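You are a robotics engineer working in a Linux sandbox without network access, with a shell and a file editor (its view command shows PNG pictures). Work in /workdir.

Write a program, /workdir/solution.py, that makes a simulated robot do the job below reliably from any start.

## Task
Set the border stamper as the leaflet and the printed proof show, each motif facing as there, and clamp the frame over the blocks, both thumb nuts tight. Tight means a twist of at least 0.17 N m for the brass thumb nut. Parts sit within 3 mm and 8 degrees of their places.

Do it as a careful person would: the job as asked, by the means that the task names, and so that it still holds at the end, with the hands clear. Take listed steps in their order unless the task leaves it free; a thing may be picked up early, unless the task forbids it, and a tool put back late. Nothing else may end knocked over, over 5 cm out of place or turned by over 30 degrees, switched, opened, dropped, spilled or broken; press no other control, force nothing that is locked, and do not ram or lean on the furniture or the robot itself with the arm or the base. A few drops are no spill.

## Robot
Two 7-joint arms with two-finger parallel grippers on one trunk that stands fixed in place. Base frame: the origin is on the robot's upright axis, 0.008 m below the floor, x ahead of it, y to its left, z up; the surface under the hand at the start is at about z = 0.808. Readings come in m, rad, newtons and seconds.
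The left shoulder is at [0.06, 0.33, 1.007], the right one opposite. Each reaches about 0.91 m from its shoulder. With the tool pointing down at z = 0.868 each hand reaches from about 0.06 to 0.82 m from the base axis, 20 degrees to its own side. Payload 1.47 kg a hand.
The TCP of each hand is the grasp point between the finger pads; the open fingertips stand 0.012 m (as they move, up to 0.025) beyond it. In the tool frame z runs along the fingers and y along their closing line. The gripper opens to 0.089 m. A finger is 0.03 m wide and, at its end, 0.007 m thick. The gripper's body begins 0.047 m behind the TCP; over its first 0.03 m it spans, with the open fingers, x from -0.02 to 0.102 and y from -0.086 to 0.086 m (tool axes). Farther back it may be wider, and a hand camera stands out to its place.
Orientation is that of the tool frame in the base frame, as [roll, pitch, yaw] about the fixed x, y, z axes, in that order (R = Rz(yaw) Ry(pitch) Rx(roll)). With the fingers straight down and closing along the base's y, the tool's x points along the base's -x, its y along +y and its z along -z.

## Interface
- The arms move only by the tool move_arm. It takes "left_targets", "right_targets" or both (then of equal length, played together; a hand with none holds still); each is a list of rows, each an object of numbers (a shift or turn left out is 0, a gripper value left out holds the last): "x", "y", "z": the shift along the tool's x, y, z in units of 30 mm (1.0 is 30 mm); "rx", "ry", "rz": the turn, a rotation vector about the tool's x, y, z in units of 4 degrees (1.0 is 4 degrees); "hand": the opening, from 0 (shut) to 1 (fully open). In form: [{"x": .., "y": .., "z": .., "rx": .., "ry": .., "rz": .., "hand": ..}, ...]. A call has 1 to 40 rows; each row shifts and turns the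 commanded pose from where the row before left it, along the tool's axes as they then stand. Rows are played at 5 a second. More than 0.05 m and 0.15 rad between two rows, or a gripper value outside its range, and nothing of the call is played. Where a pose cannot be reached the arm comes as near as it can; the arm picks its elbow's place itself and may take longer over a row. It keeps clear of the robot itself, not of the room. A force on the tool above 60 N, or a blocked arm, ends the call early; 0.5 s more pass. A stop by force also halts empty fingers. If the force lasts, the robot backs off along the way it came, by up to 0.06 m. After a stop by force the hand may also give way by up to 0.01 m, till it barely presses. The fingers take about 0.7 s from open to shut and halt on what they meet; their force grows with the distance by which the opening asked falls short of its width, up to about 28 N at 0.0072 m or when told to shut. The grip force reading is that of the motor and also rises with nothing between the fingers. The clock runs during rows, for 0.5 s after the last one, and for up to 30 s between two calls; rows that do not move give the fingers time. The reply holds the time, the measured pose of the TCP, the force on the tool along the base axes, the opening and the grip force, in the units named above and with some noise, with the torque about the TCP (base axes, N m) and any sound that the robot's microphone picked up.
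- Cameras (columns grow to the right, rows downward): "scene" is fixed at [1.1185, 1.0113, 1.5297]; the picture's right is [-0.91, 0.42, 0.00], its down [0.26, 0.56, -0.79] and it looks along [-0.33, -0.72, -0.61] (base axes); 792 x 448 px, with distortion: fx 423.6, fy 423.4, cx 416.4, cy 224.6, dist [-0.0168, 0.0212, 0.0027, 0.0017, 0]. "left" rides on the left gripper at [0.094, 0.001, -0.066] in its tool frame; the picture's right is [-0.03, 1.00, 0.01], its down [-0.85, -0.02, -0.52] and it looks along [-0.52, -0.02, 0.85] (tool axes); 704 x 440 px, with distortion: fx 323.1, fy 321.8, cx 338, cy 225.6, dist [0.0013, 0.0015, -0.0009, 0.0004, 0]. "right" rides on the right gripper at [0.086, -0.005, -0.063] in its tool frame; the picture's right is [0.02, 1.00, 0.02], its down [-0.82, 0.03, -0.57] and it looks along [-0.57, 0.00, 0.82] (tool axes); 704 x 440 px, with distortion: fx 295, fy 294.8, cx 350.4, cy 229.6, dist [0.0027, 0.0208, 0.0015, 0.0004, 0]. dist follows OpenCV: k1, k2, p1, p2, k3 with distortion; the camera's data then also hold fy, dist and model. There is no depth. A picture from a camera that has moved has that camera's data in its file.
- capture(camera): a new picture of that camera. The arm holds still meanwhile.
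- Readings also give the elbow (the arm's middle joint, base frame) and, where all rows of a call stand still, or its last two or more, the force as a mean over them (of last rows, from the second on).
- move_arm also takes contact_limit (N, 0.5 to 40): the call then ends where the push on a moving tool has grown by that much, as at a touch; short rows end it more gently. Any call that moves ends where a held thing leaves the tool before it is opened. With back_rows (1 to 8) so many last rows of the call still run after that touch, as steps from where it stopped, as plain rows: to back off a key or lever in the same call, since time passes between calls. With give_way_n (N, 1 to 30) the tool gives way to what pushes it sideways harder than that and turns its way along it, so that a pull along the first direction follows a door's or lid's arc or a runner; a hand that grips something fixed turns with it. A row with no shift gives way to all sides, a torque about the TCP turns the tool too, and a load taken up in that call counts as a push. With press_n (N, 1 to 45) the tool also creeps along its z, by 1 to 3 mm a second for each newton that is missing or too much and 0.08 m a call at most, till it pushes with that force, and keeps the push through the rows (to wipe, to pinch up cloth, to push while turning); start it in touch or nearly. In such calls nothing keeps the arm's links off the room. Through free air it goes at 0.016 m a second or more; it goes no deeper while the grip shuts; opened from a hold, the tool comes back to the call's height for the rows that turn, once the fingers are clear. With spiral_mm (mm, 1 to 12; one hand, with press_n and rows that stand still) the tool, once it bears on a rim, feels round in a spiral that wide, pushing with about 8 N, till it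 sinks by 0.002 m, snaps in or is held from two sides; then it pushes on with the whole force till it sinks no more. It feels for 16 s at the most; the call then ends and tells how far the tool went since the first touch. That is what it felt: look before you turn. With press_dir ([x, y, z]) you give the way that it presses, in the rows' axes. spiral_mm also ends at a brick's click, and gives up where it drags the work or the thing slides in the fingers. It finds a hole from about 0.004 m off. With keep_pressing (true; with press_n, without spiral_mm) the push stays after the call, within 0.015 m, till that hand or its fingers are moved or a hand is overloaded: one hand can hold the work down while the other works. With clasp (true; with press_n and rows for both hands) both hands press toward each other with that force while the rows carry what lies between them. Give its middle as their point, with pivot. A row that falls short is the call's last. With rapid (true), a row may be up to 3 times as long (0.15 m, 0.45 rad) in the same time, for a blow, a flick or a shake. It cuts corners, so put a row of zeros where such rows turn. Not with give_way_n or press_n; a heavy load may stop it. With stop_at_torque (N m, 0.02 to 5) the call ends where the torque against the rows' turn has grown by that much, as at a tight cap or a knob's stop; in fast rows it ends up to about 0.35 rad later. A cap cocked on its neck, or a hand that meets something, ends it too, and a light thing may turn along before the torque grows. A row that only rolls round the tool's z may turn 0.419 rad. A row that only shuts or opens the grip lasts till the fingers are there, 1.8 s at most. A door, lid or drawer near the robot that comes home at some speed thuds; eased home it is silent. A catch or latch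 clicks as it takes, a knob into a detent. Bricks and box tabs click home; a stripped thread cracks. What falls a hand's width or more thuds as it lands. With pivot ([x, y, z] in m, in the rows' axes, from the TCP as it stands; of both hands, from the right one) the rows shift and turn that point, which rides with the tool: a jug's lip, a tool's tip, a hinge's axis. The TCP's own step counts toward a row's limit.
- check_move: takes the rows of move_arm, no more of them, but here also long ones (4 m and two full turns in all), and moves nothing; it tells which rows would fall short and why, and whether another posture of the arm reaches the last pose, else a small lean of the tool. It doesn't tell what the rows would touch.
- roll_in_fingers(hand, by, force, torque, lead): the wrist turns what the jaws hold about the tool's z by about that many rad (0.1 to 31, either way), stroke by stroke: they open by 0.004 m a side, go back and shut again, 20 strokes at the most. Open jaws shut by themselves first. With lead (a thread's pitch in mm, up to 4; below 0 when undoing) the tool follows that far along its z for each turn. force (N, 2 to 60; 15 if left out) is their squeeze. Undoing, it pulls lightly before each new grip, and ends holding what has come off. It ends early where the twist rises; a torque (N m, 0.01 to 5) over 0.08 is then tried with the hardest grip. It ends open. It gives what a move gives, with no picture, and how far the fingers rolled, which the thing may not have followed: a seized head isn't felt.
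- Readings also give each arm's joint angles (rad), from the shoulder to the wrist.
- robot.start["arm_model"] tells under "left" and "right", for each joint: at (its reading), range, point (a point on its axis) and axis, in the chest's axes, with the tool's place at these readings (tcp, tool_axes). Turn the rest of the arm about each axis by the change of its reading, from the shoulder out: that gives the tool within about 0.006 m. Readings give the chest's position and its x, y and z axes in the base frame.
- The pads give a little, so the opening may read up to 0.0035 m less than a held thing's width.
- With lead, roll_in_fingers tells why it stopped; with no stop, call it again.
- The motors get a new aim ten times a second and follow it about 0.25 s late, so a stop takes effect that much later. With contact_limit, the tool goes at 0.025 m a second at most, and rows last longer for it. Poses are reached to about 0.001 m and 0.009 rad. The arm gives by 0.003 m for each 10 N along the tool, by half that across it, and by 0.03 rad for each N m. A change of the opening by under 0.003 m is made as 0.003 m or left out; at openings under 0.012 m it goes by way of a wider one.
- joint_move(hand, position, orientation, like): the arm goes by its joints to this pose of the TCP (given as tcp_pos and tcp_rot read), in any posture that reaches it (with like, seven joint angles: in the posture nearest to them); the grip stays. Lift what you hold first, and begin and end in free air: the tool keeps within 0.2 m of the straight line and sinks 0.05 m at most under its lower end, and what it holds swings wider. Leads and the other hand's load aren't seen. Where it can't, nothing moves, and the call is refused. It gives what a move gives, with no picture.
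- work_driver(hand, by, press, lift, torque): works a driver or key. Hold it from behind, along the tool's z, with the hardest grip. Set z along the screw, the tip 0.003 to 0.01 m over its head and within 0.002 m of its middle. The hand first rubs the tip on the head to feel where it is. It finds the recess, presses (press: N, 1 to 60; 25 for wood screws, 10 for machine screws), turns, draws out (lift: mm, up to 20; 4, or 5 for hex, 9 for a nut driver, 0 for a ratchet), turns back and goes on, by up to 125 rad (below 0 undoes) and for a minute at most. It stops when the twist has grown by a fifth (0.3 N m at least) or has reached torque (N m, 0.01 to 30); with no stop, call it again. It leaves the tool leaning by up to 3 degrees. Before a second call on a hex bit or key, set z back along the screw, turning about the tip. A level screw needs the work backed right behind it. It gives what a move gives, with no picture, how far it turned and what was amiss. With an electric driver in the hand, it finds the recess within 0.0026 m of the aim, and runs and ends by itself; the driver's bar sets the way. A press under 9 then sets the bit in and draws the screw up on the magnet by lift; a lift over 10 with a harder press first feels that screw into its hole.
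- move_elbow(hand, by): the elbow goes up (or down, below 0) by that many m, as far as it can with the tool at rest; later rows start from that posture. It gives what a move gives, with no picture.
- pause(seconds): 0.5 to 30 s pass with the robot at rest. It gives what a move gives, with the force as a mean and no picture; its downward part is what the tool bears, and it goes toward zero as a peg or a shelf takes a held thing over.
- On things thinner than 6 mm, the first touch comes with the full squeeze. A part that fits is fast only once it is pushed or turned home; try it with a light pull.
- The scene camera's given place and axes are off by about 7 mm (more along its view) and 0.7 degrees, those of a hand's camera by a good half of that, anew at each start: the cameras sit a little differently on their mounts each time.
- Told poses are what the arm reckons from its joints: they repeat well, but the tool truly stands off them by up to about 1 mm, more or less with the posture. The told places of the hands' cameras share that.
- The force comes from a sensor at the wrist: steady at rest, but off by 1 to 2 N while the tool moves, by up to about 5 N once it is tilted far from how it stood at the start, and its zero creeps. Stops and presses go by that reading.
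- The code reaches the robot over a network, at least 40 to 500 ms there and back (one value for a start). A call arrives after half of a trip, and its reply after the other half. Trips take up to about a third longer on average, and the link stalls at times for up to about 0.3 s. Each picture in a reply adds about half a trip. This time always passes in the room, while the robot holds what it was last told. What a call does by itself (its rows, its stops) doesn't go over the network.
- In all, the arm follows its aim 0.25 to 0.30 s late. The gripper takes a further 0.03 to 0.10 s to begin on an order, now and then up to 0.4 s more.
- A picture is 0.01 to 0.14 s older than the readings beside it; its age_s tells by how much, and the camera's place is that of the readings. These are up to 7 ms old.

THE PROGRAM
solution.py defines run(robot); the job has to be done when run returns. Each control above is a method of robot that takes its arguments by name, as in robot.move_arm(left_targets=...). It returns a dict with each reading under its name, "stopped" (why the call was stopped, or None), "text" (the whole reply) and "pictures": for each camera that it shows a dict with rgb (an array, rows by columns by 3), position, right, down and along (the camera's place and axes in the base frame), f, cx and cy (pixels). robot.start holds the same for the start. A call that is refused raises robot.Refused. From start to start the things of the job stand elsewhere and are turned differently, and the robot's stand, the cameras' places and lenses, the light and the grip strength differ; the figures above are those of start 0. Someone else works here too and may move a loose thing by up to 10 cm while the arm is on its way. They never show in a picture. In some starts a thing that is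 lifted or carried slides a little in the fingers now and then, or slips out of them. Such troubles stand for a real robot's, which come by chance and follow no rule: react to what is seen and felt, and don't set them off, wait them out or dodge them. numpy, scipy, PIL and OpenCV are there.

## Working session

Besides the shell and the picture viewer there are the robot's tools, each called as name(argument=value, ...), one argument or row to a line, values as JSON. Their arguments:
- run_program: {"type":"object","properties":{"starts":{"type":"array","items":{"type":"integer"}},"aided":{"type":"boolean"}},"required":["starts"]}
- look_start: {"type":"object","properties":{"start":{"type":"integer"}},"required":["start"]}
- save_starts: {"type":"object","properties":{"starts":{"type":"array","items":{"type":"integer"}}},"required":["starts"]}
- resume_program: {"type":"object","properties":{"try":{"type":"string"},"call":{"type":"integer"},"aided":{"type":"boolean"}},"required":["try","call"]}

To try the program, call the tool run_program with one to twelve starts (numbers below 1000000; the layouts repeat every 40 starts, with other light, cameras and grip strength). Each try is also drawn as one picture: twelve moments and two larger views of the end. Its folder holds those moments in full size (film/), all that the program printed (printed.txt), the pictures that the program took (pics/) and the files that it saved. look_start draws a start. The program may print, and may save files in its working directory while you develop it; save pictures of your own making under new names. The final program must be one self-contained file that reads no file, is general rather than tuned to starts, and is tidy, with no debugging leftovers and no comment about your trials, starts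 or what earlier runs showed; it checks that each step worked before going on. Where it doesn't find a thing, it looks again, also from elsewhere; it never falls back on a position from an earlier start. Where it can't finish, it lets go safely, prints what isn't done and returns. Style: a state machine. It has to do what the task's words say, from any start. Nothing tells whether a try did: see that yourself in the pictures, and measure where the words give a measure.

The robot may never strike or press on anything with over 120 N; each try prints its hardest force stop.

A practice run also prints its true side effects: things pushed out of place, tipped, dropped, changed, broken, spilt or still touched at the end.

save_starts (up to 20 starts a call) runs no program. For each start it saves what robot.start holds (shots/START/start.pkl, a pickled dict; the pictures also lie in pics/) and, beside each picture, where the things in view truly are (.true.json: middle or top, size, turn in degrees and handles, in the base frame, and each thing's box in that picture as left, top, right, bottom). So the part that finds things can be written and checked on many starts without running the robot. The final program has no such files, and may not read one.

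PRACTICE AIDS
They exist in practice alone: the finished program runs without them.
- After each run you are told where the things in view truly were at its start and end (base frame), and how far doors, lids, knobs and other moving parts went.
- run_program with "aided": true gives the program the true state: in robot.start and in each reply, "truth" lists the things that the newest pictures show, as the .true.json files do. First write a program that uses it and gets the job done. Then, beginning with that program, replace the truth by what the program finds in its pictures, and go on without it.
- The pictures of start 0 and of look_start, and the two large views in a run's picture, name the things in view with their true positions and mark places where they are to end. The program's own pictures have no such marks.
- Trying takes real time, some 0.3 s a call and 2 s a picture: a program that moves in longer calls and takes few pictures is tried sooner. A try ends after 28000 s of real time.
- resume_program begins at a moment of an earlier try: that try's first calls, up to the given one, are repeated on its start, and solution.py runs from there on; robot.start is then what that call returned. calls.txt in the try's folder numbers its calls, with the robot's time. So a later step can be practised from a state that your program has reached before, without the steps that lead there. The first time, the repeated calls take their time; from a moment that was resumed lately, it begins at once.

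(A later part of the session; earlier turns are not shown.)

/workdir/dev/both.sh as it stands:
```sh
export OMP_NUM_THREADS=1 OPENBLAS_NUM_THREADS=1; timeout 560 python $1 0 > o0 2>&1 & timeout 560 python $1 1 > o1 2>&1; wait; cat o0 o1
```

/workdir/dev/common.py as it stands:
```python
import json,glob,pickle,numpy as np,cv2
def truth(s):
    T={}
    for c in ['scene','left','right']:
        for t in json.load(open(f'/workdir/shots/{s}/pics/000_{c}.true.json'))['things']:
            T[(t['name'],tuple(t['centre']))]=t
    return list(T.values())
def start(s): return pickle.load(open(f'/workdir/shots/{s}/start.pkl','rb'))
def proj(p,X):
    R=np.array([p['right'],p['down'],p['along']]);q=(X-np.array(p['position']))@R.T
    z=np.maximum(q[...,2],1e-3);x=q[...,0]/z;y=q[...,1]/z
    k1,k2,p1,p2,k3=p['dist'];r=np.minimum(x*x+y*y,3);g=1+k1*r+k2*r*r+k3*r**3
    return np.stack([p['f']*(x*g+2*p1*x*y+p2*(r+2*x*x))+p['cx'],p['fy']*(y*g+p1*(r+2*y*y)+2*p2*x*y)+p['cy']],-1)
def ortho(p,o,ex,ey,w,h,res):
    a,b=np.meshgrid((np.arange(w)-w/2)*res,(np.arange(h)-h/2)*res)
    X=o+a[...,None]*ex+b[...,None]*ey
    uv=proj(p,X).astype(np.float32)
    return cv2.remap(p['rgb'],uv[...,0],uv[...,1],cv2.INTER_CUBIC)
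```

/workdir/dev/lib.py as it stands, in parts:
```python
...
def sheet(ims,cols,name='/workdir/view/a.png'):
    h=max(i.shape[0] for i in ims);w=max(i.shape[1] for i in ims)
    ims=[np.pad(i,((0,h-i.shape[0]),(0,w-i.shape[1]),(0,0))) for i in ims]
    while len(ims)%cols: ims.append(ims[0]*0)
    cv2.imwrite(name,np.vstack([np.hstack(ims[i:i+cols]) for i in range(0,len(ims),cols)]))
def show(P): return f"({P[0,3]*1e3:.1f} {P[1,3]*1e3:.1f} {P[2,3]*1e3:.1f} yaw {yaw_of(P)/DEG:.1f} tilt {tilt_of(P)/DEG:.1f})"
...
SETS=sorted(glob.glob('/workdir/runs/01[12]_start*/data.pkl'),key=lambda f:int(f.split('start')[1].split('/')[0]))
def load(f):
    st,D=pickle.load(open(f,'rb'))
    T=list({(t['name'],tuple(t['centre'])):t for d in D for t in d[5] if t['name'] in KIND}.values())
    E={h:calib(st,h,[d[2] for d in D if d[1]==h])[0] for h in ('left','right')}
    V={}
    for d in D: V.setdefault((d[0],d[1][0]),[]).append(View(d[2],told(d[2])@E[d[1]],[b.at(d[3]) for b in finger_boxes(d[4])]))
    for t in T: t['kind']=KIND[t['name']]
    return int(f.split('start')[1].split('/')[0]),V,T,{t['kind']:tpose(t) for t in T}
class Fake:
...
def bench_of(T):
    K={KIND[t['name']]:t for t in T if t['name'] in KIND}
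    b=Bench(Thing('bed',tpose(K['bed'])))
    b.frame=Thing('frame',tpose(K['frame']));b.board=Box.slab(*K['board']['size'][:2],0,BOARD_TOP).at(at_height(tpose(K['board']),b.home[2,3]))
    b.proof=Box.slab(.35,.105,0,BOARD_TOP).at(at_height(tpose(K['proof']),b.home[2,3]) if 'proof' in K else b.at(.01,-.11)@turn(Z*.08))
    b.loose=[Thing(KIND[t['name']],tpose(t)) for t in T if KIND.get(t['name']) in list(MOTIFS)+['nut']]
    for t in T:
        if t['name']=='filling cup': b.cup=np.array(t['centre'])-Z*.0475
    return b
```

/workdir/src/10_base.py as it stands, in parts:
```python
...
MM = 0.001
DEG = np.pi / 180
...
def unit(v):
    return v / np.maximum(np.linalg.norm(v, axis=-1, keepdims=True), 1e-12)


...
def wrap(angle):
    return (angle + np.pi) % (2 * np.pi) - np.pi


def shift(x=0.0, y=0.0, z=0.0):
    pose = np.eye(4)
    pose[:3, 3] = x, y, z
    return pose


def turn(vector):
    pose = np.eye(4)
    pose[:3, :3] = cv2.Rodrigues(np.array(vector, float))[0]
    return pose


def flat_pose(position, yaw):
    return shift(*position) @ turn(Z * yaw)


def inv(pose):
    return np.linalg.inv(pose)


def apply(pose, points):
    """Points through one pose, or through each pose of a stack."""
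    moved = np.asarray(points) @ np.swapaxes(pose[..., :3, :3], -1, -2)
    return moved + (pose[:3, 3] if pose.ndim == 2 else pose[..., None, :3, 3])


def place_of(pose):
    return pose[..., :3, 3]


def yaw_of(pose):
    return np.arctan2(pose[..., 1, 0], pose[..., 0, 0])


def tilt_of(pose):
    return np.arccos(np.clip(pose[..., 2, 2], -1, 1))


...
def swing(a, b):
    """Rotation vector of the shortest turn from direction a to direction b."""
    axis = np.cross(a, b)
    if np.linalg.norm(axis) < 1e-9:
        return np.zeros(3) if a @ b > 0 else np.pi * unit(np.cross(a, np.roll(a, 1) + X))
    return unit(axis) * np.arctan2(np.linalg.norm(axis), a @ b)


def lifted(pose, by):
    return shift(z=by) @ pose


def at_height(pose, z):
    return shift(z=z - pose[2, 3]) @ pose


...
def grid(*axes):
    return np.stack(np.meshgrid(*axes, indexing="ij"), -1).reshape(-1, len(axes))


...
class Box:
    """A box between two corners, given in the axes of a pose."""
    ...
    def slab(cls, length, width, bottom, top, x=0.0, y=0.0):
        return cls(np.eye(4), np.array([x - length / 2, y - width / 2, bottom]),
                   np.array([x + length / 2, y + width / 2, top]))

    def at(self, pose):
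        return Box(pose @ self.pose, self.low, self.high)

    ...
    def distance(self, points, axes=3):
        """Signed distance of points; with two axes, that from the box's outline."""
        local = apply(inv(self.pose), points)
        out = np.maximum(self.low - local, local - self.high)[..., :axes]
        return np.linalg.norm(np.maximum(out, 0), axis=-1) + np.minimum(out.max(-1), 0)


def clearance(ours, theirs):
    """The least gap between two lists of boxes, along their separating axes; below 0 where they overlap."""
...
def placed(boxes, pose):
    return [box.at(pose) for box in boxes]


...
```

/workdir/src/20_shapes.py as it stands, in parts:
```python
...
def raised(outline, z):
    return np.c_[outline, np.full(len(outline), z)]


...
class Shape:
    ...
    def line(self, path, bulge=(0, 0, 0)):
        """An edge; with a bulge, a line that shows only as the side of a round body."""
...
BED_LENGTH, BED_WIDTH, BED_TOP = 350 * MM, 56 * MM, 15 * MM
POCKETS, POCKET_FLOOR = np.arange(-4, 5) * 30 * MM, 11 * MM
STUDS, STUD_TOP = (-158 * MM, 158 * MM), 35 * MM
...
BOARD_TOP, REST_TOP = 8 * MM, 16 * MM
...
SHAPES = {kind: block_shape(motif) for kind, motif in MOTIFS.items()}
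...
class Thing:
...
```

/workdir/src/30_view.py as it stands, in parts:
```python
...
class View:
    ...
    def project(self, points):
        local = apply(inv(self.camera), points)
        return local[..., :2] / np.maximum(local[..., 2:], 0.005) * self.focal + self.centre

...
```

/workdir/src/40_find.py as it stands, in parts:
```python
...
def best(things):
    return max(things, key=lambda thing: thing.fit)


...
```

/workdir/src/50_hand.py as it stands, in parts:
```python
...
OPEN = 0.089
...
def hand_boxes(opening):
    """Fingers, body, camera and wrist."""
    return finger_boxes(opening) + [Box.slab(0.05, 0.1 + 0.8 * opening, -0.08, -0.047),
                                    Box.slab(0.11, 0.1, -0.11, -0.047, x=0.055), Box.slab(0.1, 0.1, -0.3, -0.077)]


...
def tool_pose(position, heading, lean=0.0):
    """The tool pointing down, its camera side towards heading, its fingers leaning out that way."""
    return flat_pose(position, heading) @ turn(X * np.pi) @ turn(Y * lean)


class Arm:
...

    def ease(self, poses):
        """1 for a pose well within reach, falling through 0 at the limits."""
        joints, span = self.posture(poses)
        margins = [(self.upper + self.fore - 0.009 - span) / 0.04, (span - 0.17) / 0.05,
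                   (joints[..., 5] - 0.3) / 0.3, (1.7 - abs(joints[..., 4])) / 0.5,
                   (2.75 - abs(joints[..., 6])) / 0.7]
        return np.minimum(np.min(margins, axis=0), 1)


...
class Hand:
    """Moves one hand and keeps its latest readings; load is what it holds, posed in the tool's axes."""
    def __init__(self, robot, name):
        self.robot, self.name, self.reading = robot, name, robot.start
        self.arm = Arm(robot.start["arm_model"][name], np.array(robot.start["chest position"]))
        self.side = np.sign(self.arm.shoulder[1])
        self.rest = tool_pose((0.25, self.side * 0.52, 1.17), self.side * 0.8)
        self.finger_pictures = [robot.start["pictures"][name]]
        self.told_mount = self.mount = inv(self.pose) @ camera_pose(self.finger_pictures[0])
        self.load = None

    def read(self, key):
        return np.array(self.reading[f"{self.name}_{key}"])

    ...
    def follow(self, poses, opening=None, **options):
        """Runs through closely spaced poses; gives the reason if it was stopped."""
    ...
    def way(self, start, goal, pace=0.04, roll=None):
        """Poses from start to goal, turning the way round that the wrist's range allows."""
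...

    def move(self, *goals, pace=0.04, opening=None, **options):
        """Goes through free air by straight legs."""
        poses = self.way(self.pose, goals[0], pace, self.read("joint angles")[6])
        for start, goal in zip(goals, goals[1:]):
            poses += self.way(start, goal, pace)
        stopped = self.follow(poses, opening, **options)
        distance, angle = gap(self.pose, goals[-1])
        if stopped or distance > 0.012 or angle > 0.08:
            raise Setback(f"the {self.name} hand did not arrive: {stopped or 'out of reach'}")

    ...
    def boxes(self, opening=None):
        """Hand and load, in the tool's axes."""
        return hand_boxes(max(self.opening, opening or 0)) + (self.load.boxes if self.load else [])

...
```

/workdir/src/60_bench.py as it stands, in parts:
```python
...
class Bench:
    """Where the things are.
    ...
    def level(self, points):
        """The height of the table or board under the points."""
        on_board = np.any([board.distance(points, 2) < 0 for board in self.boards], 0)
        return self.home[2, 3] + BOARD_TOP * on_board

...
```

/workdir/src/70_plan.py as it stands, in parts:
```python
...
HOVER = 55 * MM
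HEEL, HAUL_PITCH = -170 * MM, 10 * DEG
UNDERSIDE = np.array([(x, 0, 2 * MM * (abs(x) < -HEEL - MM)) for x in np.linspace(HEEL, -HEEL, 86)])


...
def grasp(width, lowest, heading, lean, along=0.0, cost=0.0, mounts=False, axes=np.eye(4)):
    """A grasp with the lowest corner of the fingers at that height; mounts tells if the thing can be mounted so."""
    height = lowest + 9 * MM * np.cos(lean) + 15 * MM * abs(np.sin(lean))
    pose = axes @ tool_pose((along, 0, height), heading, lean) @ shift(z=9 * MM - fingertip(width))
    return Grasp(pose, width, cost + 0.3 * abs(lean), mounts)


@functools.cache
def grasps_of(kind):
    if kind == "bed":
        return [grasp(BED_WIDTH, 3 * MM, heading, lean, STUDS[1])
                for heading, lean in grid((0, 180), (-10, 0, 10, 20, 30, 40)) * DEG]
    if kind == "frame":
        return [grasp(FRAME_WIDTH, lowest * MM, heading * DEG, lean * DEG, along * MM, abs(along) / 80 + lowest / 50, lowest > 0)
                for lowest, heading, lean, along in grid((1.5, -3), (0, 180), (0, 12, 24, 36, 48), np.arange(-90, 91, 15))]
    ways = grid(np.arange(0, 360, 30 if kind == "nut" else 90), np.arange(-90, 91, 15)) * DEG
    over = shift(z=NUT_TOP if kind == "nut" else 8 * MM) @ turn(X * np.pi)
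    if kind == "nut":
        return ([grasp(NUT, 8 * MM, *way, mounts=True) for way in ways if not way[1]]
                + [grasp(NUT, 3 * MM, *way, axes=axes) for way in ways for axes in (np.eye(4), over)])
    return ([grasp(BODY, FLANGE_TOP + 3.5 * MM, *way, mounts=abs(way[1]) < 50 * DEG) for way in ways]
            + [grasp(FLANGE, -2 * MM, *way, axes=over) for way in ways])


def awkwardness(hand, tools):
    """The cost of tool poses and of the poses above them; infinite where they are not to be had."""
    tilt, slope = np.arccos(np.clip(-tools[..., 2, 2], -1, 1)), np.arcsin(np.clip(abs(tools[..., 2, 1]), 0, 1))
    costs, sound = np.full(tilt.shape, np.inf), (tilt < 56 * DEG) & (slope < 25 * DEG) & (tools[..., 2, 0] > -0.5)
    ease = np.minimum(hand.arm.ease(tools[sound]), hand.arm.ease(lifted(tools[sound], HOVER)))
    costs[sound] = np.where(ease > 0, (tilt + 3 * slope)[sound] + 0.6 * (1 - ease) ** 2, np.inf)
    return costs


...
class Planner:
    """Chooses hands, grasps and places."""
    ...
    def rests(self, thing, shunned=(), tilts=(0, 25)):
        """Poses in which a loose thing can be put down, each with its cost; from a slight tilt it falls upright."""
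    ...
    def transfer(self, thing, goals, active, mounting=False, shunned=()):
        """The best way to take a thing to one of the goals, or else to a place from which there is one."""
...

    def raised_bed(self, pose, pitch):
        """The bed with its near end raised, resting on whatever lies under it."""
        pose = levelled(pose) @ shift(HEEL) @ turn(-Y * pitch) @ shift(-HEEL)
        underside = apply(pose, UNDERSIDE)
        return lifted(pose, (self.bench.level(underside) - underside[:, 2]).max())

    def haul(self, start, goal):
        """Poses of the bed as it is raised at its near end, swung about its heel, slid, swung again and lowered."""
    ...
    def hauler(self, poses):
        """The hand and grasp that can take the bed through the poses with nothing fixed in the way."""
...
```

```bash
cd /workdir/dev && cat > t.py <<'E'
from lib import *
from collections import Counter
for s in range(int(sys.argv[1]),28,2):
    T=truth(s)
    try: b=bench_of(T)
    except KeyError as e: continue
    r=Fake(start(s));H=[Hand(r,'left'),Hand(r,'right')];pl=Planner(b,H)
    b.frame.pose=pl.rests(b.frame)[0][0]
    fixtures=b.fixtures()+b.frame.boxes
    names=['leaflet','back','pad','proof','board','rest','rest']+['cup']*4*(b.cup is not None)+['frame']*4
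    half=b.board.high;C=Counter();n=0
    for x,y,yaw in grid((-0.03,0), np.arange(-0.06, 0.08, 0.02), np.arange(-30, 10, 4) * DEG):
        pose=b.board.pose@flat_pose((x,y,0),yaw)
        firm = half[1] - abs(y - x * np.tan(yaw)) - half[0] * abs(np.tan(yaw))
        studs = np.array([tool_pose(apply(pose, (stud, 0, 0.07)), 0) for stud in STUDS])
        ease = np.max([hand.arm.ease(studs) for hand in H], 0).min()
        if firm<.01: continue
        if ease<.1: C['ease']+=1;continue
        if b.cup is not None and np.linalg.norm((place_of(studs[1]) - b.cup)[:2])<.11: C['cupn']+=1;continue
        if abs(apply(inv(b.home) @ pose, HEEL * X)[1]) > 0.06: C['heel']+=1;continue
        P=pl.haul(b.bed.pose,pose)
        bad={nm for nm,bx in zip(names,fixtures) if nm!='board' and clearance([k for p in P[::4] for k in placed(SHAPES['bed'].boxes[:1],p)],[bx])<.004}
        if bad: C[tuple(bad)]+=1;continue
        opts=[(h.name,i) for h in H for i,one in enumerate(grasps_of('bed')) if np.isfinite(awkwardness(h,P[::3]@one.pose).max())]
        if not opts: C['reach']+=1;continue
        C['ok' if pl.hauler(P) else 'handclear']+=1
    print(s,show(inv(b.home)@b.board.pose),show(inv(b.home)@b.proof.pose),dict(C),flush=True)
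E
sh both.sh t.py
```

```text
0 (304.8 -67.7 0.0 yaw 3.0 tilt 0.0) (10.0 -110.0 0.0 yaw 4.6 tilt 0.0) {'heel': 40, ('rest', 'proof', 'frame'): 24, 'ease': 16, ('proof', 'frame'): 6, 'handclear': 6, ('proof',): 3}
2 (333.0 -37.0 0.0 yaw 6.0 tilt 0.0) (19.0 -115.0 0.0 yaw 7.0 tilt 0.0) {'heel': 29, ('rest', 'proof', 'frame'): 21, ('proof', 'frame'): 9, 'ease': 28, 'reach': 8, ('proof',): 4}
6 (342.0 -46.8 0.0 yaw 13.0 tilt 0.0) (-10.5 -124.2 0.0 yaw 7.0 tilt 0.0) {'heel': 48, ('rest', 'proof', 'frame'): 12, 'ok': 15, ('proof', 'frame'): 14, ('proof',): 5, 'handclear': 1}
8 (328.1 -89.0 0.0 yaw 1.0 tilt 0.0) (-1.6 -142.3 0.0 yaw 1.0 tilt 0.0) {'heel': 48, ('proof', 'frame'): 4, 'ok': 32, ('proof',): 3, 'handclear': 1, 'cupn': 2}
10 (343.2 -38.6 0.0 yaw 4.0 tilt 0.0) (10.0 -110.0 0.0 yaw 4.6 tilt 0.0) {'heel': 26, ('rest', 'proof', 'frame'): 22, ('proof',): 6, ('proof', 'frame'): 5, 'ease': 19, 'handclear': 11, 'reach': 11}
12 (319.9 -59.2 0.0 yaw -2.0 tilt 0.0) (10.0 -110.0 0.0 yaw 4.6 tilt 0.0) {'heel': 26, ('proof', 'frame'): 12, ('rest', 'proof', 'frame'): 21, 'ok': 28, ('proof',): 2, ('pad',): 4, 'handclear': 1}
14 (321.5 -106.9 0.0 yaw -5.0 tilt 0.0) (10.0 -110.0 0.0 yaw 4.6 tilt 0.0) {'heel': 52, ('rest', 'proof', 'frame'): 27, ('proof', 'frame'): 13, ('proof',): 5, 'ease': 1, 'reach': 1, 'handclear': 2}
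16 (349.0 -65.0 0.0 yaw 2.0 tilt 0.0) (30.0 -103.0 0.0 yaw 0.0 tilt 0.0) {'heel': 38, ('rest', 'proof', 'frame'): 25, 'ok': 27, ('proof', 'frame'): 5, ('proof',): 5}
18 (323.1 -76.6 0.0 yaw 0.0 tilt 0.0) (-6.0 -128.7 0.0 yaw 0.0 tilt 0.0) {'heel': 42, ('proof',): 6, ('proof', 'frame'): 7, ('rest', 'proof', 'frame'): 3, 'ok': 46, 'handclear': 1}
20 (335.3 -61.9 0.0 yaw -0.0 tilt 0.0) (10.0 -110.0 0.0 yaw 4.6 tilt 0.0) {'heel': 34, ('rest', 'proof', 'frame'): 24, 'ease': 46, 'reach': 5, ('proof', 'frame'): 4, ('proof',): 2}
22 (352.1 -44.5 0.0 yaw 3.0 tilt 0.0) (-5.0 -132.9 0.0 yaw 5.0 tilt 0.0) {'heel': 29, ('proof', 'frame'): 11, 'ok': 53, ('proof',): 6, ('rest', 'proof', 'frame'): 1, ('pad',): 3, 'handclear': 2}
24 (341.5 -99.7 0.0 yaw -6.0 tilt 0.0) (10.0 -110.0 0.0 yaw 4.6 tilt 0.0) {'heel': 47, ('rest', 'proof', 'frame'): 28, 'handclear': 6, ('proof', 'frame'): 8, 'reach': 13, 'ease': 13, ('proof',): 2}
26 (319.4 -86.8 0.0 yaw -0.0 tilt 0.0) (10.0 -110.0 0.0 yaw 4.6 tilt 0.0) {'heel': 50, ('rest', 'proof', 'frame'): 26, ('proof', 'frame'): 13, 'handclear': 9, ('proof',): 6}
1 (357.1 -52.6 0.0 yaw 3.0 tilt 0.0) (10.0 -110.0 0.0 yaw 4.6 tilt 0.0) {'heel': 33, ('rest', 'frame', 'proof'): 20, 'ok': 30, ('proof',): 5, ('frame', 'proof'): 9, 'handclear': 2}
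3 (330.8 -72.2 0.0 yaw 9.0 tilt 0.0) (10.0 -110.0 0.0 yaw 4.6 tilt 0.0) {'heel': 61, ('rest', 'frame', 'proof'): 27, ('frame', 'proof'): 12, ('proof',): 5, 'handclear': 5}
5 (321.7 -34.0 0.0 yaw 8.0 tilt 0.0) (10.0 -110.0 0.0 yaw 4.6 tilt 0.0) {'heel': 29, ('rest', 'frame', 'proof'): 23, 'handclear': 27, ('frame', 'proof'): 9, 'ease': 5, ('proof',): 3}
7 (329.4 -43.6 0.0 yaw 4.0 tilt 0.0) (20.1 -140.6 0.0 yaw 7.0 tilt 0.0) {'heel': 27, ('proof',): 4, ('frame', 'proof'): 11, ('rest', 'frame', 'proof'): 3, 'ease': 12, 'ok': 27, 'handclear': 1, 'reach': 5}
11 (325.4 -71.0 0.0 yaw 2.0 tilt 0.0) (10.0 -110.0 0.0 yaw 4.6 tilt 0.0) {'heel': 43, ('rest', 'frame', 'proof'): 26, ('frame', 'proof'): 11, 'handclear': 20, ('proof',): 3, 'reach': 1, 'cupn': 1}
13 (321.2 -99.7 0.0 yaw -0.0 tilt 0.0) (10.0 -110.0 0.0 yaw 4.6 tilt 0.0) {'heel': 59, ('rest', 'frame', 'proof'): 27, 'ease': 14, ('frame', 'proof'): 5, 'reach': 2, ('proof',): 3}
15 (342.6 -105.7 0.0 yaw -4.0 tilt 0.0) (10.0 -110.0 0.0 yaw 4.6 tilt 0.0) {'heel': 56, ('rest', 'frame', 'proof'): 29, ('frame', 'proof'): 11, 'handclear': 15, 'reach': 2, ('proof',): 2, 'cupn': 1}
17 (357.9 -58.8 0.0 yaw 2.0 tilt 0.0) (10.0 -110.0 0.0 yaw 4.6 tilt 0.0) {'heel': 35, ('frame', 'proof'): 11, ('rest', 'frame', 'proof'): 22, 'handclear': 20, 'reach': 13, ('pad',): 1, ('proof',): 2}
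19 (341.5 -81.1 0.0 yaw -1.0 tilt 0.0) (10.2 -126.8 0.0 yaw -1.0 tilt 0.0) {'heel': 46, 'ok': 56, ('proof',): 6, ('frame', 'proof'): 7, ('rest', 'frame', 'proof'): 3, ('pad',): 1, 'handclear': 1}
21 (354.8 -52.2 0.0 yaw 2.0 tilt 0.0) (10.0 -110.0 0.0 yaw 4.6 tilt 0.0) {'heel': 30, ('rest', 'frame', 'proof'): 20, ('frame', 'proof'): 9, 'handclear': 25, ('proof',): 7, ('pad',): 2, 'reach': 4, ('cup',): 1, 'cupn': 2}
23 (347.1 -44.1 0.0 yaw -3.0 tilt 0.0) (10.0 -110.0 0.0 yaw 4.6 tilt 0.0) {'heel': 20, ('rest', 'frame', 'proof'): 19, 'reach': 21, ('proof',): 7, ('frame', 'proof'): 7, ('pad',): 7, 'ease': 16, 'handclear': 15}
27 (365.4 -65.9 0.0 yaw 8.0 tilt 0.0) (10.0 -110.0 0.0 yaw 4.6 tilt 0.0) {'heel': 52, ('rest', 'frame', 'proof'): 26, 'handclear': 4, ('frame', 'proof'): 7, 'reach': 12, ('proof',): 7}
```

```bash
cd /workdir/dev && cat > t.py <<'E'
from lib import *
from collections import Counter
C=Counter()
for s in range(28):
    for t in truth(s): C[t['name']]+=1
print(C)
ims=[]
for f in SETS:
    s,V,T,K=load(f)
    if s not in (2,8,12,20,27,0): continue
    v=V['high','l'][0]
    im=(255*v.image**.7).astype(np.uint8)[...,::-1].copy()
    for u in (-.195,-.25):
        p=v.project(apply(K['bed'],np.array([[u,-.25,0],[u,.15,0]]))).astype(int)
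        cv2.line(im,tuple(p[0]),tuple(p[1]),(255,0,255),1)
    ims.append(cv2.resize(im,None,fx=.8,fy=.8,interpolation=cv2.INTER_AREA))
sheet(ims,3)
E
timeout 300 python t.py
```

```text
Counter({'green leaf block': 112, 'blue flower block': 56, 'yellow diamond block': 56, 'brass thumb nut': 56, 'stamper bed': 28, 'red heart block': 28, 'clamp frame': 28, 'block board': 25, 'filling cup': 25, 'trigger': 14, 'proof board': 10, 'wooden clapper': 5, 'water sprayer': 1, 'spray button': 1, 'filler flap': 1})
```

View /workdir/view/a.png

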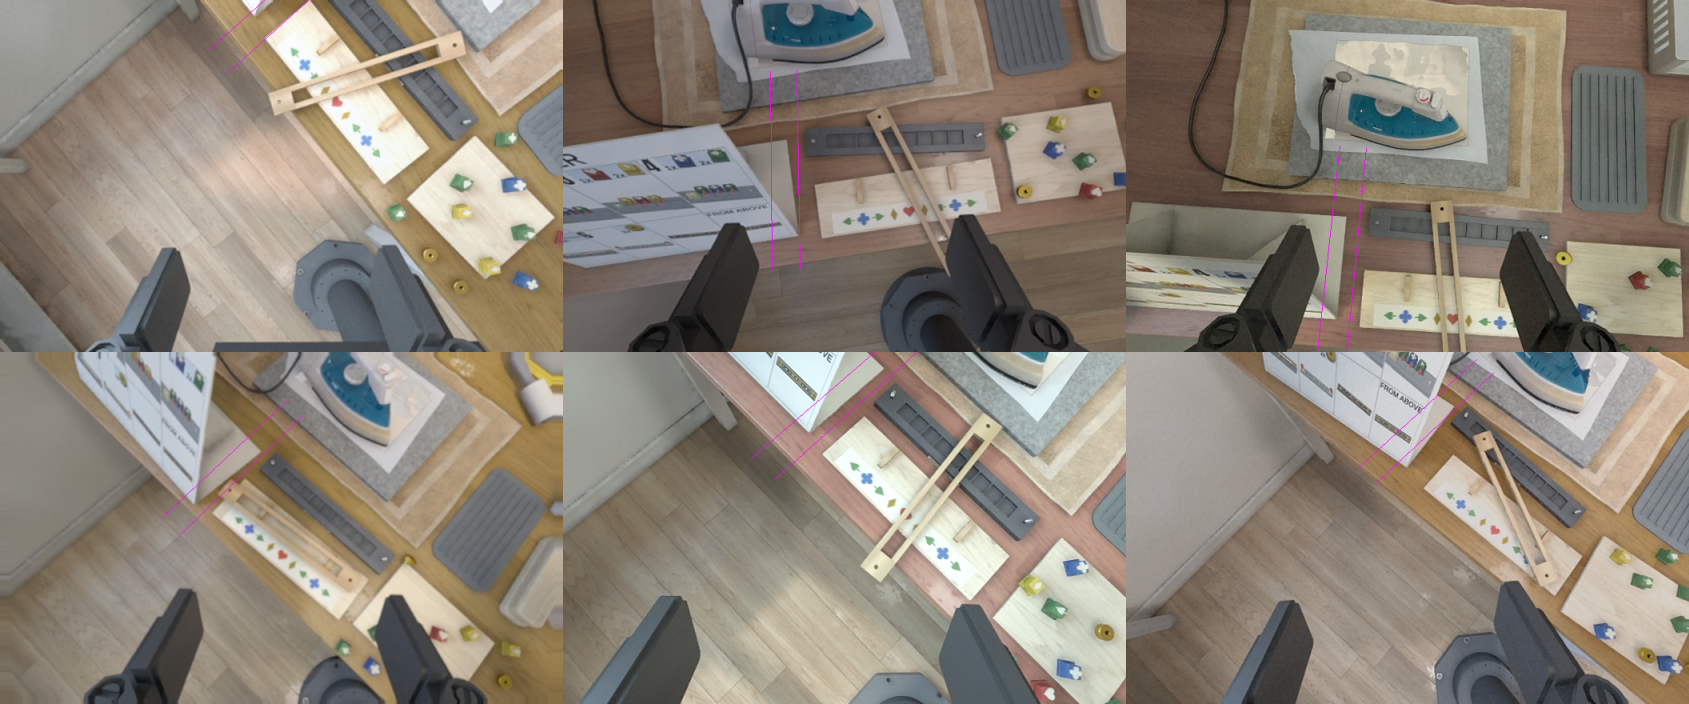

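```bash
cd /workdir && python - <<'E'
import re
p='src/70_plan.py';s=open(p).read()
s=s.replace('''HEEL, HAUL_PITCH = -170 * MM, 10 * DEG
UNDERSIDE = np.array([(x, 0, 2 * MM * (abs(x) < -HEEL - MM)) for x in np.linspace(HEEL, -HEEL, 86)])
''','''HEEL = -170 * MM
UNDERSIDE = np.array([(x, y, 2 * MM * (abs(x) < -HEEL - MM))
                      for x, y in grid(np.linspace(HEEL, -HEEL, 86), (-BED_WIDTH / 2, 0, BED_WIDTH / 2))])
''')
s=s.replace('(-10, 0, 10, 20, 30, 40)','(-10, 0, 10, 20, 30, 40, 50)')
s=s.replace('''def awkwardness(hand, tools):''','''@functools.cache
def viewpoints():
    """Camera poses a unit away from the origin, which they show a little above the middle; and their headings."""
    ways = grid(*[np.arange(-0.78, 0.8, 0.13)] * 2, np.arange(0, 360, 20) * DEG)
    sights = unit(raised(ways[:, :2], 1))
    return np.array([shift(*sight) @ turn(swing(Z, sight)) @ turn(Z * (heading - np.pi / 2)) @ turn(X * (np.pi - 0.12))
                     for sight, heading in zip(sights, ways[:, 2])]), ways[:, 2]


def awkwardness(hand, tools, above=HOVER):''').replace('lifted(tools[sound], HOVER)','lifted(tools[sound], above)')
i=s.index('    def raised_bed')
s=s[:i]+'''    def route(self, hand, goal):
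        """Poses by which the hand gets to a goal: the lowest way that is clear and within reach."""
        def over(pose, z):
            pose = at_height(pose, max(pose[2, 3], z))
            inward = unit((hand.arm.shoulder - place_of(pose)) * (1, 1, 0))
            drawn_in = np.array([shift(*inward * by) @ pose for by in np.arange(0, 0.2, 0.005)])
            return drawn_in[np.argmax(hand.arm.ease(drawn_in) > 0)]

        def room(pose):
            return clearance(placed(boxes, pose), obstacles)

        boxes, obstacles, routes = hand.boxes(), self.bench.obstacles(), []
        wanted = min(12 * MM, room(hand.pose) - MM, room(goal) - MM)
        for rise in (0, 0.025, 0.06, 0.12, 0.22):
            z = min(hand.pose[2, 3], goal[2, 3]) + rise
            stops = [over(hand.pose, z), over(goal, z)][:2 * bool(rise)] + [goal]
            poses = hand.path(stops, 0.02)
            flaw = max(wanted - min(map(room, poses)), 0) - 0.01 * min(hand.arm.ease(np.array(poses)).min() + 0.15, 0)
            if flaw <= 0:
                return stops
            routes.append((flaw, stops))
        return min(routes, key=lambda route: route[0])[1]

    def outlook(self, target, fineness, active, earlier=()):
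        """A hand and its pose for a picture of the target, that fine per pixel, from another side than earlier ones."""
        cameras, headings = viewpoints()
        sights, options = place_of(cameras), []
        costs = 2 * (1 - sights[:, 2]) + 0.2 * abs(wrap(headings - yaw_of(self.bench.home) - np.pi / 2)) ** 2
        for view in earlier:
            apart = np.arccos((sights @ unit(place_of(view.camera) - target)).clip(-1, 1))
            costs = costs + 12 * (25 * DEG - apart).clip(0, None)
        for hand in self.hands:
            tools = cameras @ inv(hand.mount)
            tools[:, :3, 3] += target + sights * (fineness * hand.focal - 1)
            ease = hand.arm.ease(tools)
            total = costs + 0.4 * (1 - ease) ** 2 + 0.8 * (hand is not active)
            options += [(total[k], hand, tools[k]) for k in np.flatnonzero((ease > 0.1) & (tools[:, 2, 2] < -0.45))]
        obstacles = self.bench.obstacles() + [Bench.LOW_CLUTTER.at(self.bench.home)]
        for _, hand, tool in sorted(options, key=lambda option: option[0]):
            if clearance(placed(hand_boxes(OPEN), tool), obstacles) > 15 * MM:
                return hand, tool
        return None

    def raised_bed(self, pose, share):
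        """The bed with its near end raised, by that share of what it takes to clear the block board."""
        above = UNDERSIDE[self.bench.board.distance(apply(pose, UNDERSIDE), 2) < 6 * MM, 0]
        pitch = np.clip(np.arctan2(BOARD_TOP + 2 * MM, above.min(initial=1) - HEEL), 3 * DEG, 12 * DEG)
        pose = pose @ shift(HEEL) @ turn(-Y * pitch * share) @ shift(-HEEL)
        underside = apply(pose, UNDERSIDE)
        return lifted(pose, (self.bench.level(underside) - underside[:, 2]).max())

    def haul(self, start, goal):
        """Poses of the bed as it is raised at its near end, swung about its heel, slid, swung again and lowered."""
        heels = [apply(pose, HEEL * X) for pose in (start, goal)]
        run = (heels[1] - heels[0]) * np.sign((heels[1] - heels[0]) @ start[:3, 0])
        course = np.arctan2(run[1], run[0]) if np.linalg.norm(run) > 0.1 else yaw_of(start)
        stages = np.array([(*heels[end][:2], wrap(yaw - course), share) for end, yaw, share in (
            (0, yaw_of(start), 0), (0, yaw_of(start), 1), (0, course, 1),
            (1, course, 1), (1, yaw_of(goal), 1), (1, yaw_of(goal), 0))])
        steps = [stages[:1]] + [np.linspace(a, b, int(np.linalg.norm((b - a) * (1, 1, 0.4, 0.08)) / 0.008) + 2)[1:]
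                                for a, b in zip(stages, stages[1:])]
        return np.array([self.raised_bed(flat_pose((x, y, 0), course + yaw) @ shift(-HEEL), share)
                         for x, y, yaw, share in np.concatenate(steps)])

    def hauler(self, poses):
        """The cost of taking the bed through the poses, and the hand and grasp that do it best."""
        options = [(awkwardness(hand, poses[::3] @ one.pose, 0.02).max() + one.cost, hand, one)
                   for hand in self.hands for one in grasps_of("bed")]
        beside = [box for box in self.bench.fixtures() + (self.bench.frame.boxes if self.bench.frame else [])
                  if box is not self.bench.board]

        def cramped(cost, hand, one):
            boxes = placed(hand_boxes(one.width), one.pose) + SHAPES["bed"].boxes[:1]
            room = min(clearance(placed(boxes, pose), beside) for pose in [*poses[4::4], poses[-1]])
            return cost + max(1 - room / (10 * MM), 0) ** 2 * 4, hand, one

        options.sort(key=lambda option: option[0])
        return min([cramped(*option) for option in options[:3] if np.isfinite(option[0])] or options,
                   key=lambda option: option[0])

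    def lane(self, poses):
        """Boxes round all that the bed and the fingers sweep."""
        swept = [Box.slab(BED_LENGTH + 0.03, BED_WIDTH + 0.03, -6 * MM, 0.1), Box.slab(0.08, 0.11, -6 * MM, 0.1, STUDS[1])]
        return [box.at(pose) for pose in [*poses[::3], poses[-1]] for box in swept]

    def discomfort(self, pose):
        """The cost of working with the bed at a pose; infinite unless it lies firm and both studs are within reach."""
        bench, along = self.bench, np.arange(0, 0.1, 0.004)
        spots = apply(pose, raised(grid(along, (-10 * MM, 10 * MM)), 0)[:, None] * [(1, 1, 0), (-1, 1, 0)])
        firm = along[(bench.board.distance(spots, 2) < 0).reshape(len(along), -1).all(1)].max(initial=0)
        studs = apply(pose, [(x, 0, 0.075) for x in STUDS])
        ease = np.max([[hand.arm.ease(hand.arm.plumb(stud)) for stud in studs] for hand in self.hands], 0).min()
        if firm < 45 * MM or ease < 0 or bench.cup is not None and np.linalg.norm((studs[1] - bench.cup)[:2]) < 0.11:
            return np.inf
        return 3 * (1 - firm / 0.1) ** 2 + 2 * (1 - ease) ** 2

    def work_place(self):
        """A pose for the bed across the block board, with its heel off the board; None if it can be taken to none."""
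        bench, options = self.bench, []
        for x, y, yaw in grid(np.arange(0.1, 0.22, 0.012), np.arange(-0.024, 0.025, 0.008), np.arange(-39, 7, 3) * DEG):
            pose = bench.home @ flat_pose((x, y, 0), yaw) @ shift(-HEEL)
            if bench.board.distance(apply(pose, UNDERSIDE[:3]), 2).min() > 38 * MM:
                strip = Box.slab(BED_LENGTH + 0.06, BED_WIDTH + 0.06, 0, 0.1).at(pose)
                crowd = sum(strip.distance(part.middle, 2) < 0 for part in bench.loose)
                squeeze = max(1 - clearance(placed(SHAPES["bed"].boxes, pose), [bench.proof]) / (12 * MM), 0)
                options.append((self.discomfort(pose) + 0.15 * crowd + 4 * squeeze + 15 * abs(y), pose))
        least, choice = np.inf, None
        for rank, (cost, pose) in enumerate(sorted(options, key=lambda option: option[0])):
            if cost >= least or rank > 25 and least < cost + 3:
                break
            cost += self.hauler(self.haul(bench.bed.pose, pose))[0]
            if cost < least:
                least, choice = cost, pose
        return choice
'''
open(p,'w').write(s)
p='src/50_hand.py';s=open(p).read()
s=s.replace('''    def ease(self, poses):''','''    def plumb(self, position):
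        """The tool pointing straight down, with the wrist in the middle of its range."""
        return tool_pose(position, np.arctan2(*(position - self.shoulder)[1::-1]))

    def ease(self, poses):''')
s=s.replace('''        self.told_mount = self''','''        self.focal = self.finger_pictures[0]["f"]
        self.told_mount = self''')
s=s.replace('''    def move(self, *goals, pace=0.04, opening=None, **options):
        """Goes through free air by straight legs."""
        poses = self.way(self.pose, goals[0], pace, self.read("joint angles")[6])
        for start, goal in zip(goals, goals[1:]):
            poses += self.way(start, goal, pace)
        stopped = self.follow(poses, opening, **options)
''','''    def path(self, goals, pace):
        poses = self.way(self.pose, goals[0], pace, self.read("joint angles")[6])
        return poses + [pose for start, goal in zip(goals, goals[1:]) for pose in self.way(start, goal, pace)]

    def move(self, *goals, pace=0.04, opening=None, **options):
        """Goes through free air by straight legs."""
        stopped = self.follow(self.path(goals, pace), opening, **options)
''')
open(p,'w').write(s)
p='dev/lib.py';s=open(p).read()
s=s.replace("b.at(.01,-.11)@turn(Z*.08)","b.at(.01,-.12)@turn(Z*.06)")
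open(p,'w').write(s)
E
cat > dev/t_plan.py <<'E'
from lib import *
ROW=[('leaf',2),('flower',0),('leaf',0),('diamond',0),('heart',0),('diamond',0),('leaf',2),('flower',0),('leaf',0)]
SYM={'leaf':1,'heart':1,'diamond':2,'flower':4,'nut':12}
FULL={int(f.split('start')[1].split('/')[0]):f for f in SETS}
for s in range(int(sys.argv[1]),28,2):
    T=truth(s)
    if s in FULL:
        T=list({(t['name'],tuple(t['centre'])):t for t in T+[t for d in pickle.load(open(FULL[s],'rb'))[1] for t in d[5] if t['name'] in('proof board','filling cup')]}.values())
    try: b=bench_of(T)
    except KeyError as e: print(s,'no',e);continue
    r=Fake(start(s));H=[Hand(r,'left'),Hand(r,'right')];pl=Planner(b,H);t0=time.time()
    d=lambda t:t and f"{t.hand.name[0]}{180-tilt_of(t.grasp.pose)/DEG:.0f}{'' if t.final else 'via'}"
    b.frame.pose=pl.rests(b.frame)[0][0];t1=time.time()
    w=pl.work_place();t2=time.time()
    if w is None: print(s,'NO PLACE',t2-t1);continue
    P=pl.haul(b.bed.pose,w);c,h,g=pl.hauler(P);L=pl.lane(P);o=[]
    for p in b.loose: p.pose=at_height(p.pose,b.level(p.middle))
    for p in b.loose:
        if clearance(p.boxes,L)<0:
            t=pl.transfer(p,pl.rests(p,L),H[0],shunned=L);o.append(d(t))
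            if t: p.pose=t.pose
    b.bed.pose=P[-1];m=[];a=h;t3=time.time()
    for i,(k,q) in enumerate(ROW+[('nut',0)]*2):
        seat=flat_pose((POCKETS[i],0,POCKET_FLOOR),q*np.pi/2) if i<9 else shift(STUDS[i-9],0,.03)
        G=[(b.bed.pose@seat@turn(Z*2*np.pi*j/SYM[k]),0) for j in range(SYM[k])]
        for p in b.loose:
            if p.kind==k:
                last=p;t=pl.transfer(p,G,a,True)
                if t and t.final: break
        m.append(d(t));b.loose.remove(last);b.mounted[i]=Thing(k,seat)
        if t:a=t.hand
    print(s,show(inv(b.home)@w),f'{pl.discomfort(w):.1f} {c:.1f}',h.name,f'h{yaw_of(g.pose)/DEG:.0f} l{180-tilt_of(g.pose)/DEG:.0f}','clear',*o,'| set',*m,f'{t2-t1:.1f} {t3-t2:.1f} {time.time()-t3:.1f}s',flush=True)
E
cd dev && sh both.sh t_plan.py
```

```text
0 (312.2 -44.0 0.0 yaw -15.0 tilt 0.0) 0.1 0.2 right h180 l10 clear r0 l0 l0 l0 l0 | set r0 r0 r0 r0 r0 r0 l0 l0 l0 r0 r0 3.5 0.8 0.4s
2 (293.8 8.9 0.0 yaw 3.0 tilt 0.0) 0.9 1.7 right h180 l40 clear l15 r0 r15 l15 r0 r30 | set l30 l30 l15 l30 r30 r15 r15 r0 r0 l0 r0 3.6 1.1 0.6s
4 no 'board'
6 (315.3 -69.1 0.0 yaw -24.0 tilt 0.0) 0.0 0.2 right h180 l0 clear l0 r0 r15 l0 l0 l15 | set r0 r0 r0 r0 r0 r0 l0 l0 l0 r0 r0 3.5 1.0 0.5s
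8 (303.3 -69.1 0.0 yaw -24.0 tilt 0.0) 0.0 0.2 right h180 l0 clear l0 l0 l0 | set r0 r0 r0 r0 r0 r0 r0 r0 r15 r0 r0 4.2 0.8 0.4s
10 (354.0 -8.0 0.0 yaw 0.0 tilt 0.0) 0.0 0.3 right h180 l10 clear l0 l15 l0 l0 l0 | set r0 r0 r0 r0 r0 r0 r0 l0 l0 l0 l0 3.2 0.7 0.4s
12 (300.2 -44.0 0.0 yaw -15.0 tilt 0.0) 0.0 0.2 left h0 l0 clear l0 l0 l0 l0 l0 | set l0 l0 l0 l0 l0 l0 l0 l0 l0 l0 l0 3.5 1.1 0.4s
14 (327.3 -77.1 0.0 yaw -24.0 tilt 0.0) 0.0 0.2 left h0 l0 clear l0 l0 l0 l0 | set l0 l0 l0 l0 l0 l0 l0 l0 l15 l0 l0 3.6 0.6 0.4s
16 (341.8 -8.9 0.0 yaw -3.0 tilt 0.0) 0.0 0.2 right h180 l0 clear l15 l0 r0 r0 l0 l0 | set r0 l0 l0 l0 l0 l15 l0 l0 l0 l0 r0 2.4 0.9 0.3s
18 (303.9 -26.6 0.0 yaw -9.0 tilt 0.0) 0.1 0.1 right h180 l0 clear l0 l0 r0 l0 r0 l0 r0 | set r0 r0 r0 r0 r0 r0 r0 r0 r0 r0 r0 3.1 1.0 0.3s
20 (353.8 -16.9 0.0 yaw -3.0 tilt 0.0) 0.7 0.5 right h180 l10 clear l0 l0 r0 l0 l0 | set r0 r0 r0 r0 r0 r0 r0 r0 r0 r0 r0 3.1 1.0 0.3s
22 (341.8 -0.9 0.0 yaw -3.0 tilt 0.0) 0.0 0.2 left h0 l0 clear l0 l0 l15 l0 l0 | set l0 l0 l0 l0 l0 l0 l0 l0 l0 l0 l0 4.1 0.8 0.5s
24 (333.5 -99.9 0.0 yaw -36.0 tilt 0.0) 0.0 0.3 right h180 l10 clear r0 l0 l0 l0 l0 l0 l15 None | set r0 r0 l0 l0 l0 l0 l0 l0 l0 l30via l15via 3.7 0.9 0.6s
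26 (302.3 -35.3 0.0 yaw -12.0 tilt 0.0) 0.0 0.2 right h180 l0 clear r0 l0 r15 l0 r0 | set r30 r0 r0 r0 r0 r0 r0 r0 l0 r0 r0 2.0 1.0 0.4s
1 (330.0 0.0 0.0 yaw -0.0 tilt 0.0) 0.0 0.1 left h0 l0 clear l0 r0 l0 l15 l0 | set l0 l0 l0 l0 l0 r0 r0 r0 r0 l0 l0 2.7 0.8 0.6s
3 (306.7 -60.9 0.0 yaw -21.0 tilt 0.0) 0.0 0.2 right h180 l0 clear l0 r0 r0 l0 r0 l30 | set r0 r0 r15 r0 l0 l0 l0 l0 l0 r0 r0 2.8 1.0 0.5s
5 (305.1 17.8 0.0 yaw 6.0 tilt 0.0) 0.1 3.0 left h0 l0 clear l0 l0 l0 r0 l0 l0 | set l0 l0 l0 l0 l0 l0 l0 l0 l0 l0 l0 3.3 1.3 0.5s
7 (318.7 -68.9 0.0 yaw -21.0 tilt 0.0) 0.2 0.3 left h180 l10 clear l0 l0 l0 l15 l0 l0 l0 | set l0 l0 l0 l0 l0 l0 l0 l0 l0 l0 l0 2.4 1.0 0.5s
9 no 'board'
11 (302.3 -35.3 0.0 yaw -12.0 tilt 0.0) 0.0 0.2 left h0 l0 clear l0 l0 l0 l0 l0 | set l0 l0 l0 l0 l0 l0 l0 l0 l0 l0 l0 4.6 0.9 0.5s
13 (333.7 -60.5 0.0 yaw -18.0 tilt 0.0) 0.3 0.3 right h180 l10 clear r15 l0 l15 | set r0 r0 r0 r15 r0 r0 l0 l0 l0 r0 r0 3.6 0.5 0.5s
15 (333.5 -99.9 0.0 yaw -36.0 tilt 0.0) 0.0 0.2 right h180 l10 clear l0 r15 l0 r0 | set r0 r0 r0 r0 r15 r15 r0 r0 r0 r0 r0 5.7 0.7 0.3s
17 (326.6 -92.6 0.0 yaw -33.0 tilt 0.0) 0.1 0.3 left h180 l10 clear l0 l0 l0 l15 l0 l0 l15 | set l0 l0 l0 l0 l0 l0 l0 l0 l0 l0 l15via 4.4 1.0 0.4s
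19 (336.2 -44.0 0.0 yaw -15.0 tilt 0.0) 0.0 0.2 right h180 l10 clear r0 r0 l0 l0 | set r0 r0 r0 r0 r0 r0 r0 r0 r0 r0 r0 3.8 0.8 0.4s
21 (350.3 -35.3 0.0 yaw -12.0 tilt 0.0) 0.0 0.2 left h0 l0 clear l0 l0 l0 l0 | set l0 l0 l0 l0 l0 l15 l0 l0 l0 l0 l0 3.7 0.8 0.5s
23 (353.8 8.9 0.0 yaw 3.0 tilt 0.0) 0.0 0.2 right h180 l10 clear r0 l15 r0 l0 r0 l0 | set r0 r0 r0 r0 r0 r0 r0 r0 r0 r0 l0via 4.4 0.9 0.6s
25 no 'board'
27 (363.9 -26.6 0.0 yaw -9.0 tilt 0.0) 0.0 0.2 right h180 l10 clear l0 l0 l0 l0 r0 l0 | set r0 r0 r0 r0 r0 r0 r0 l0 r0 r0 r0 4.4 1.0 0.5s
```

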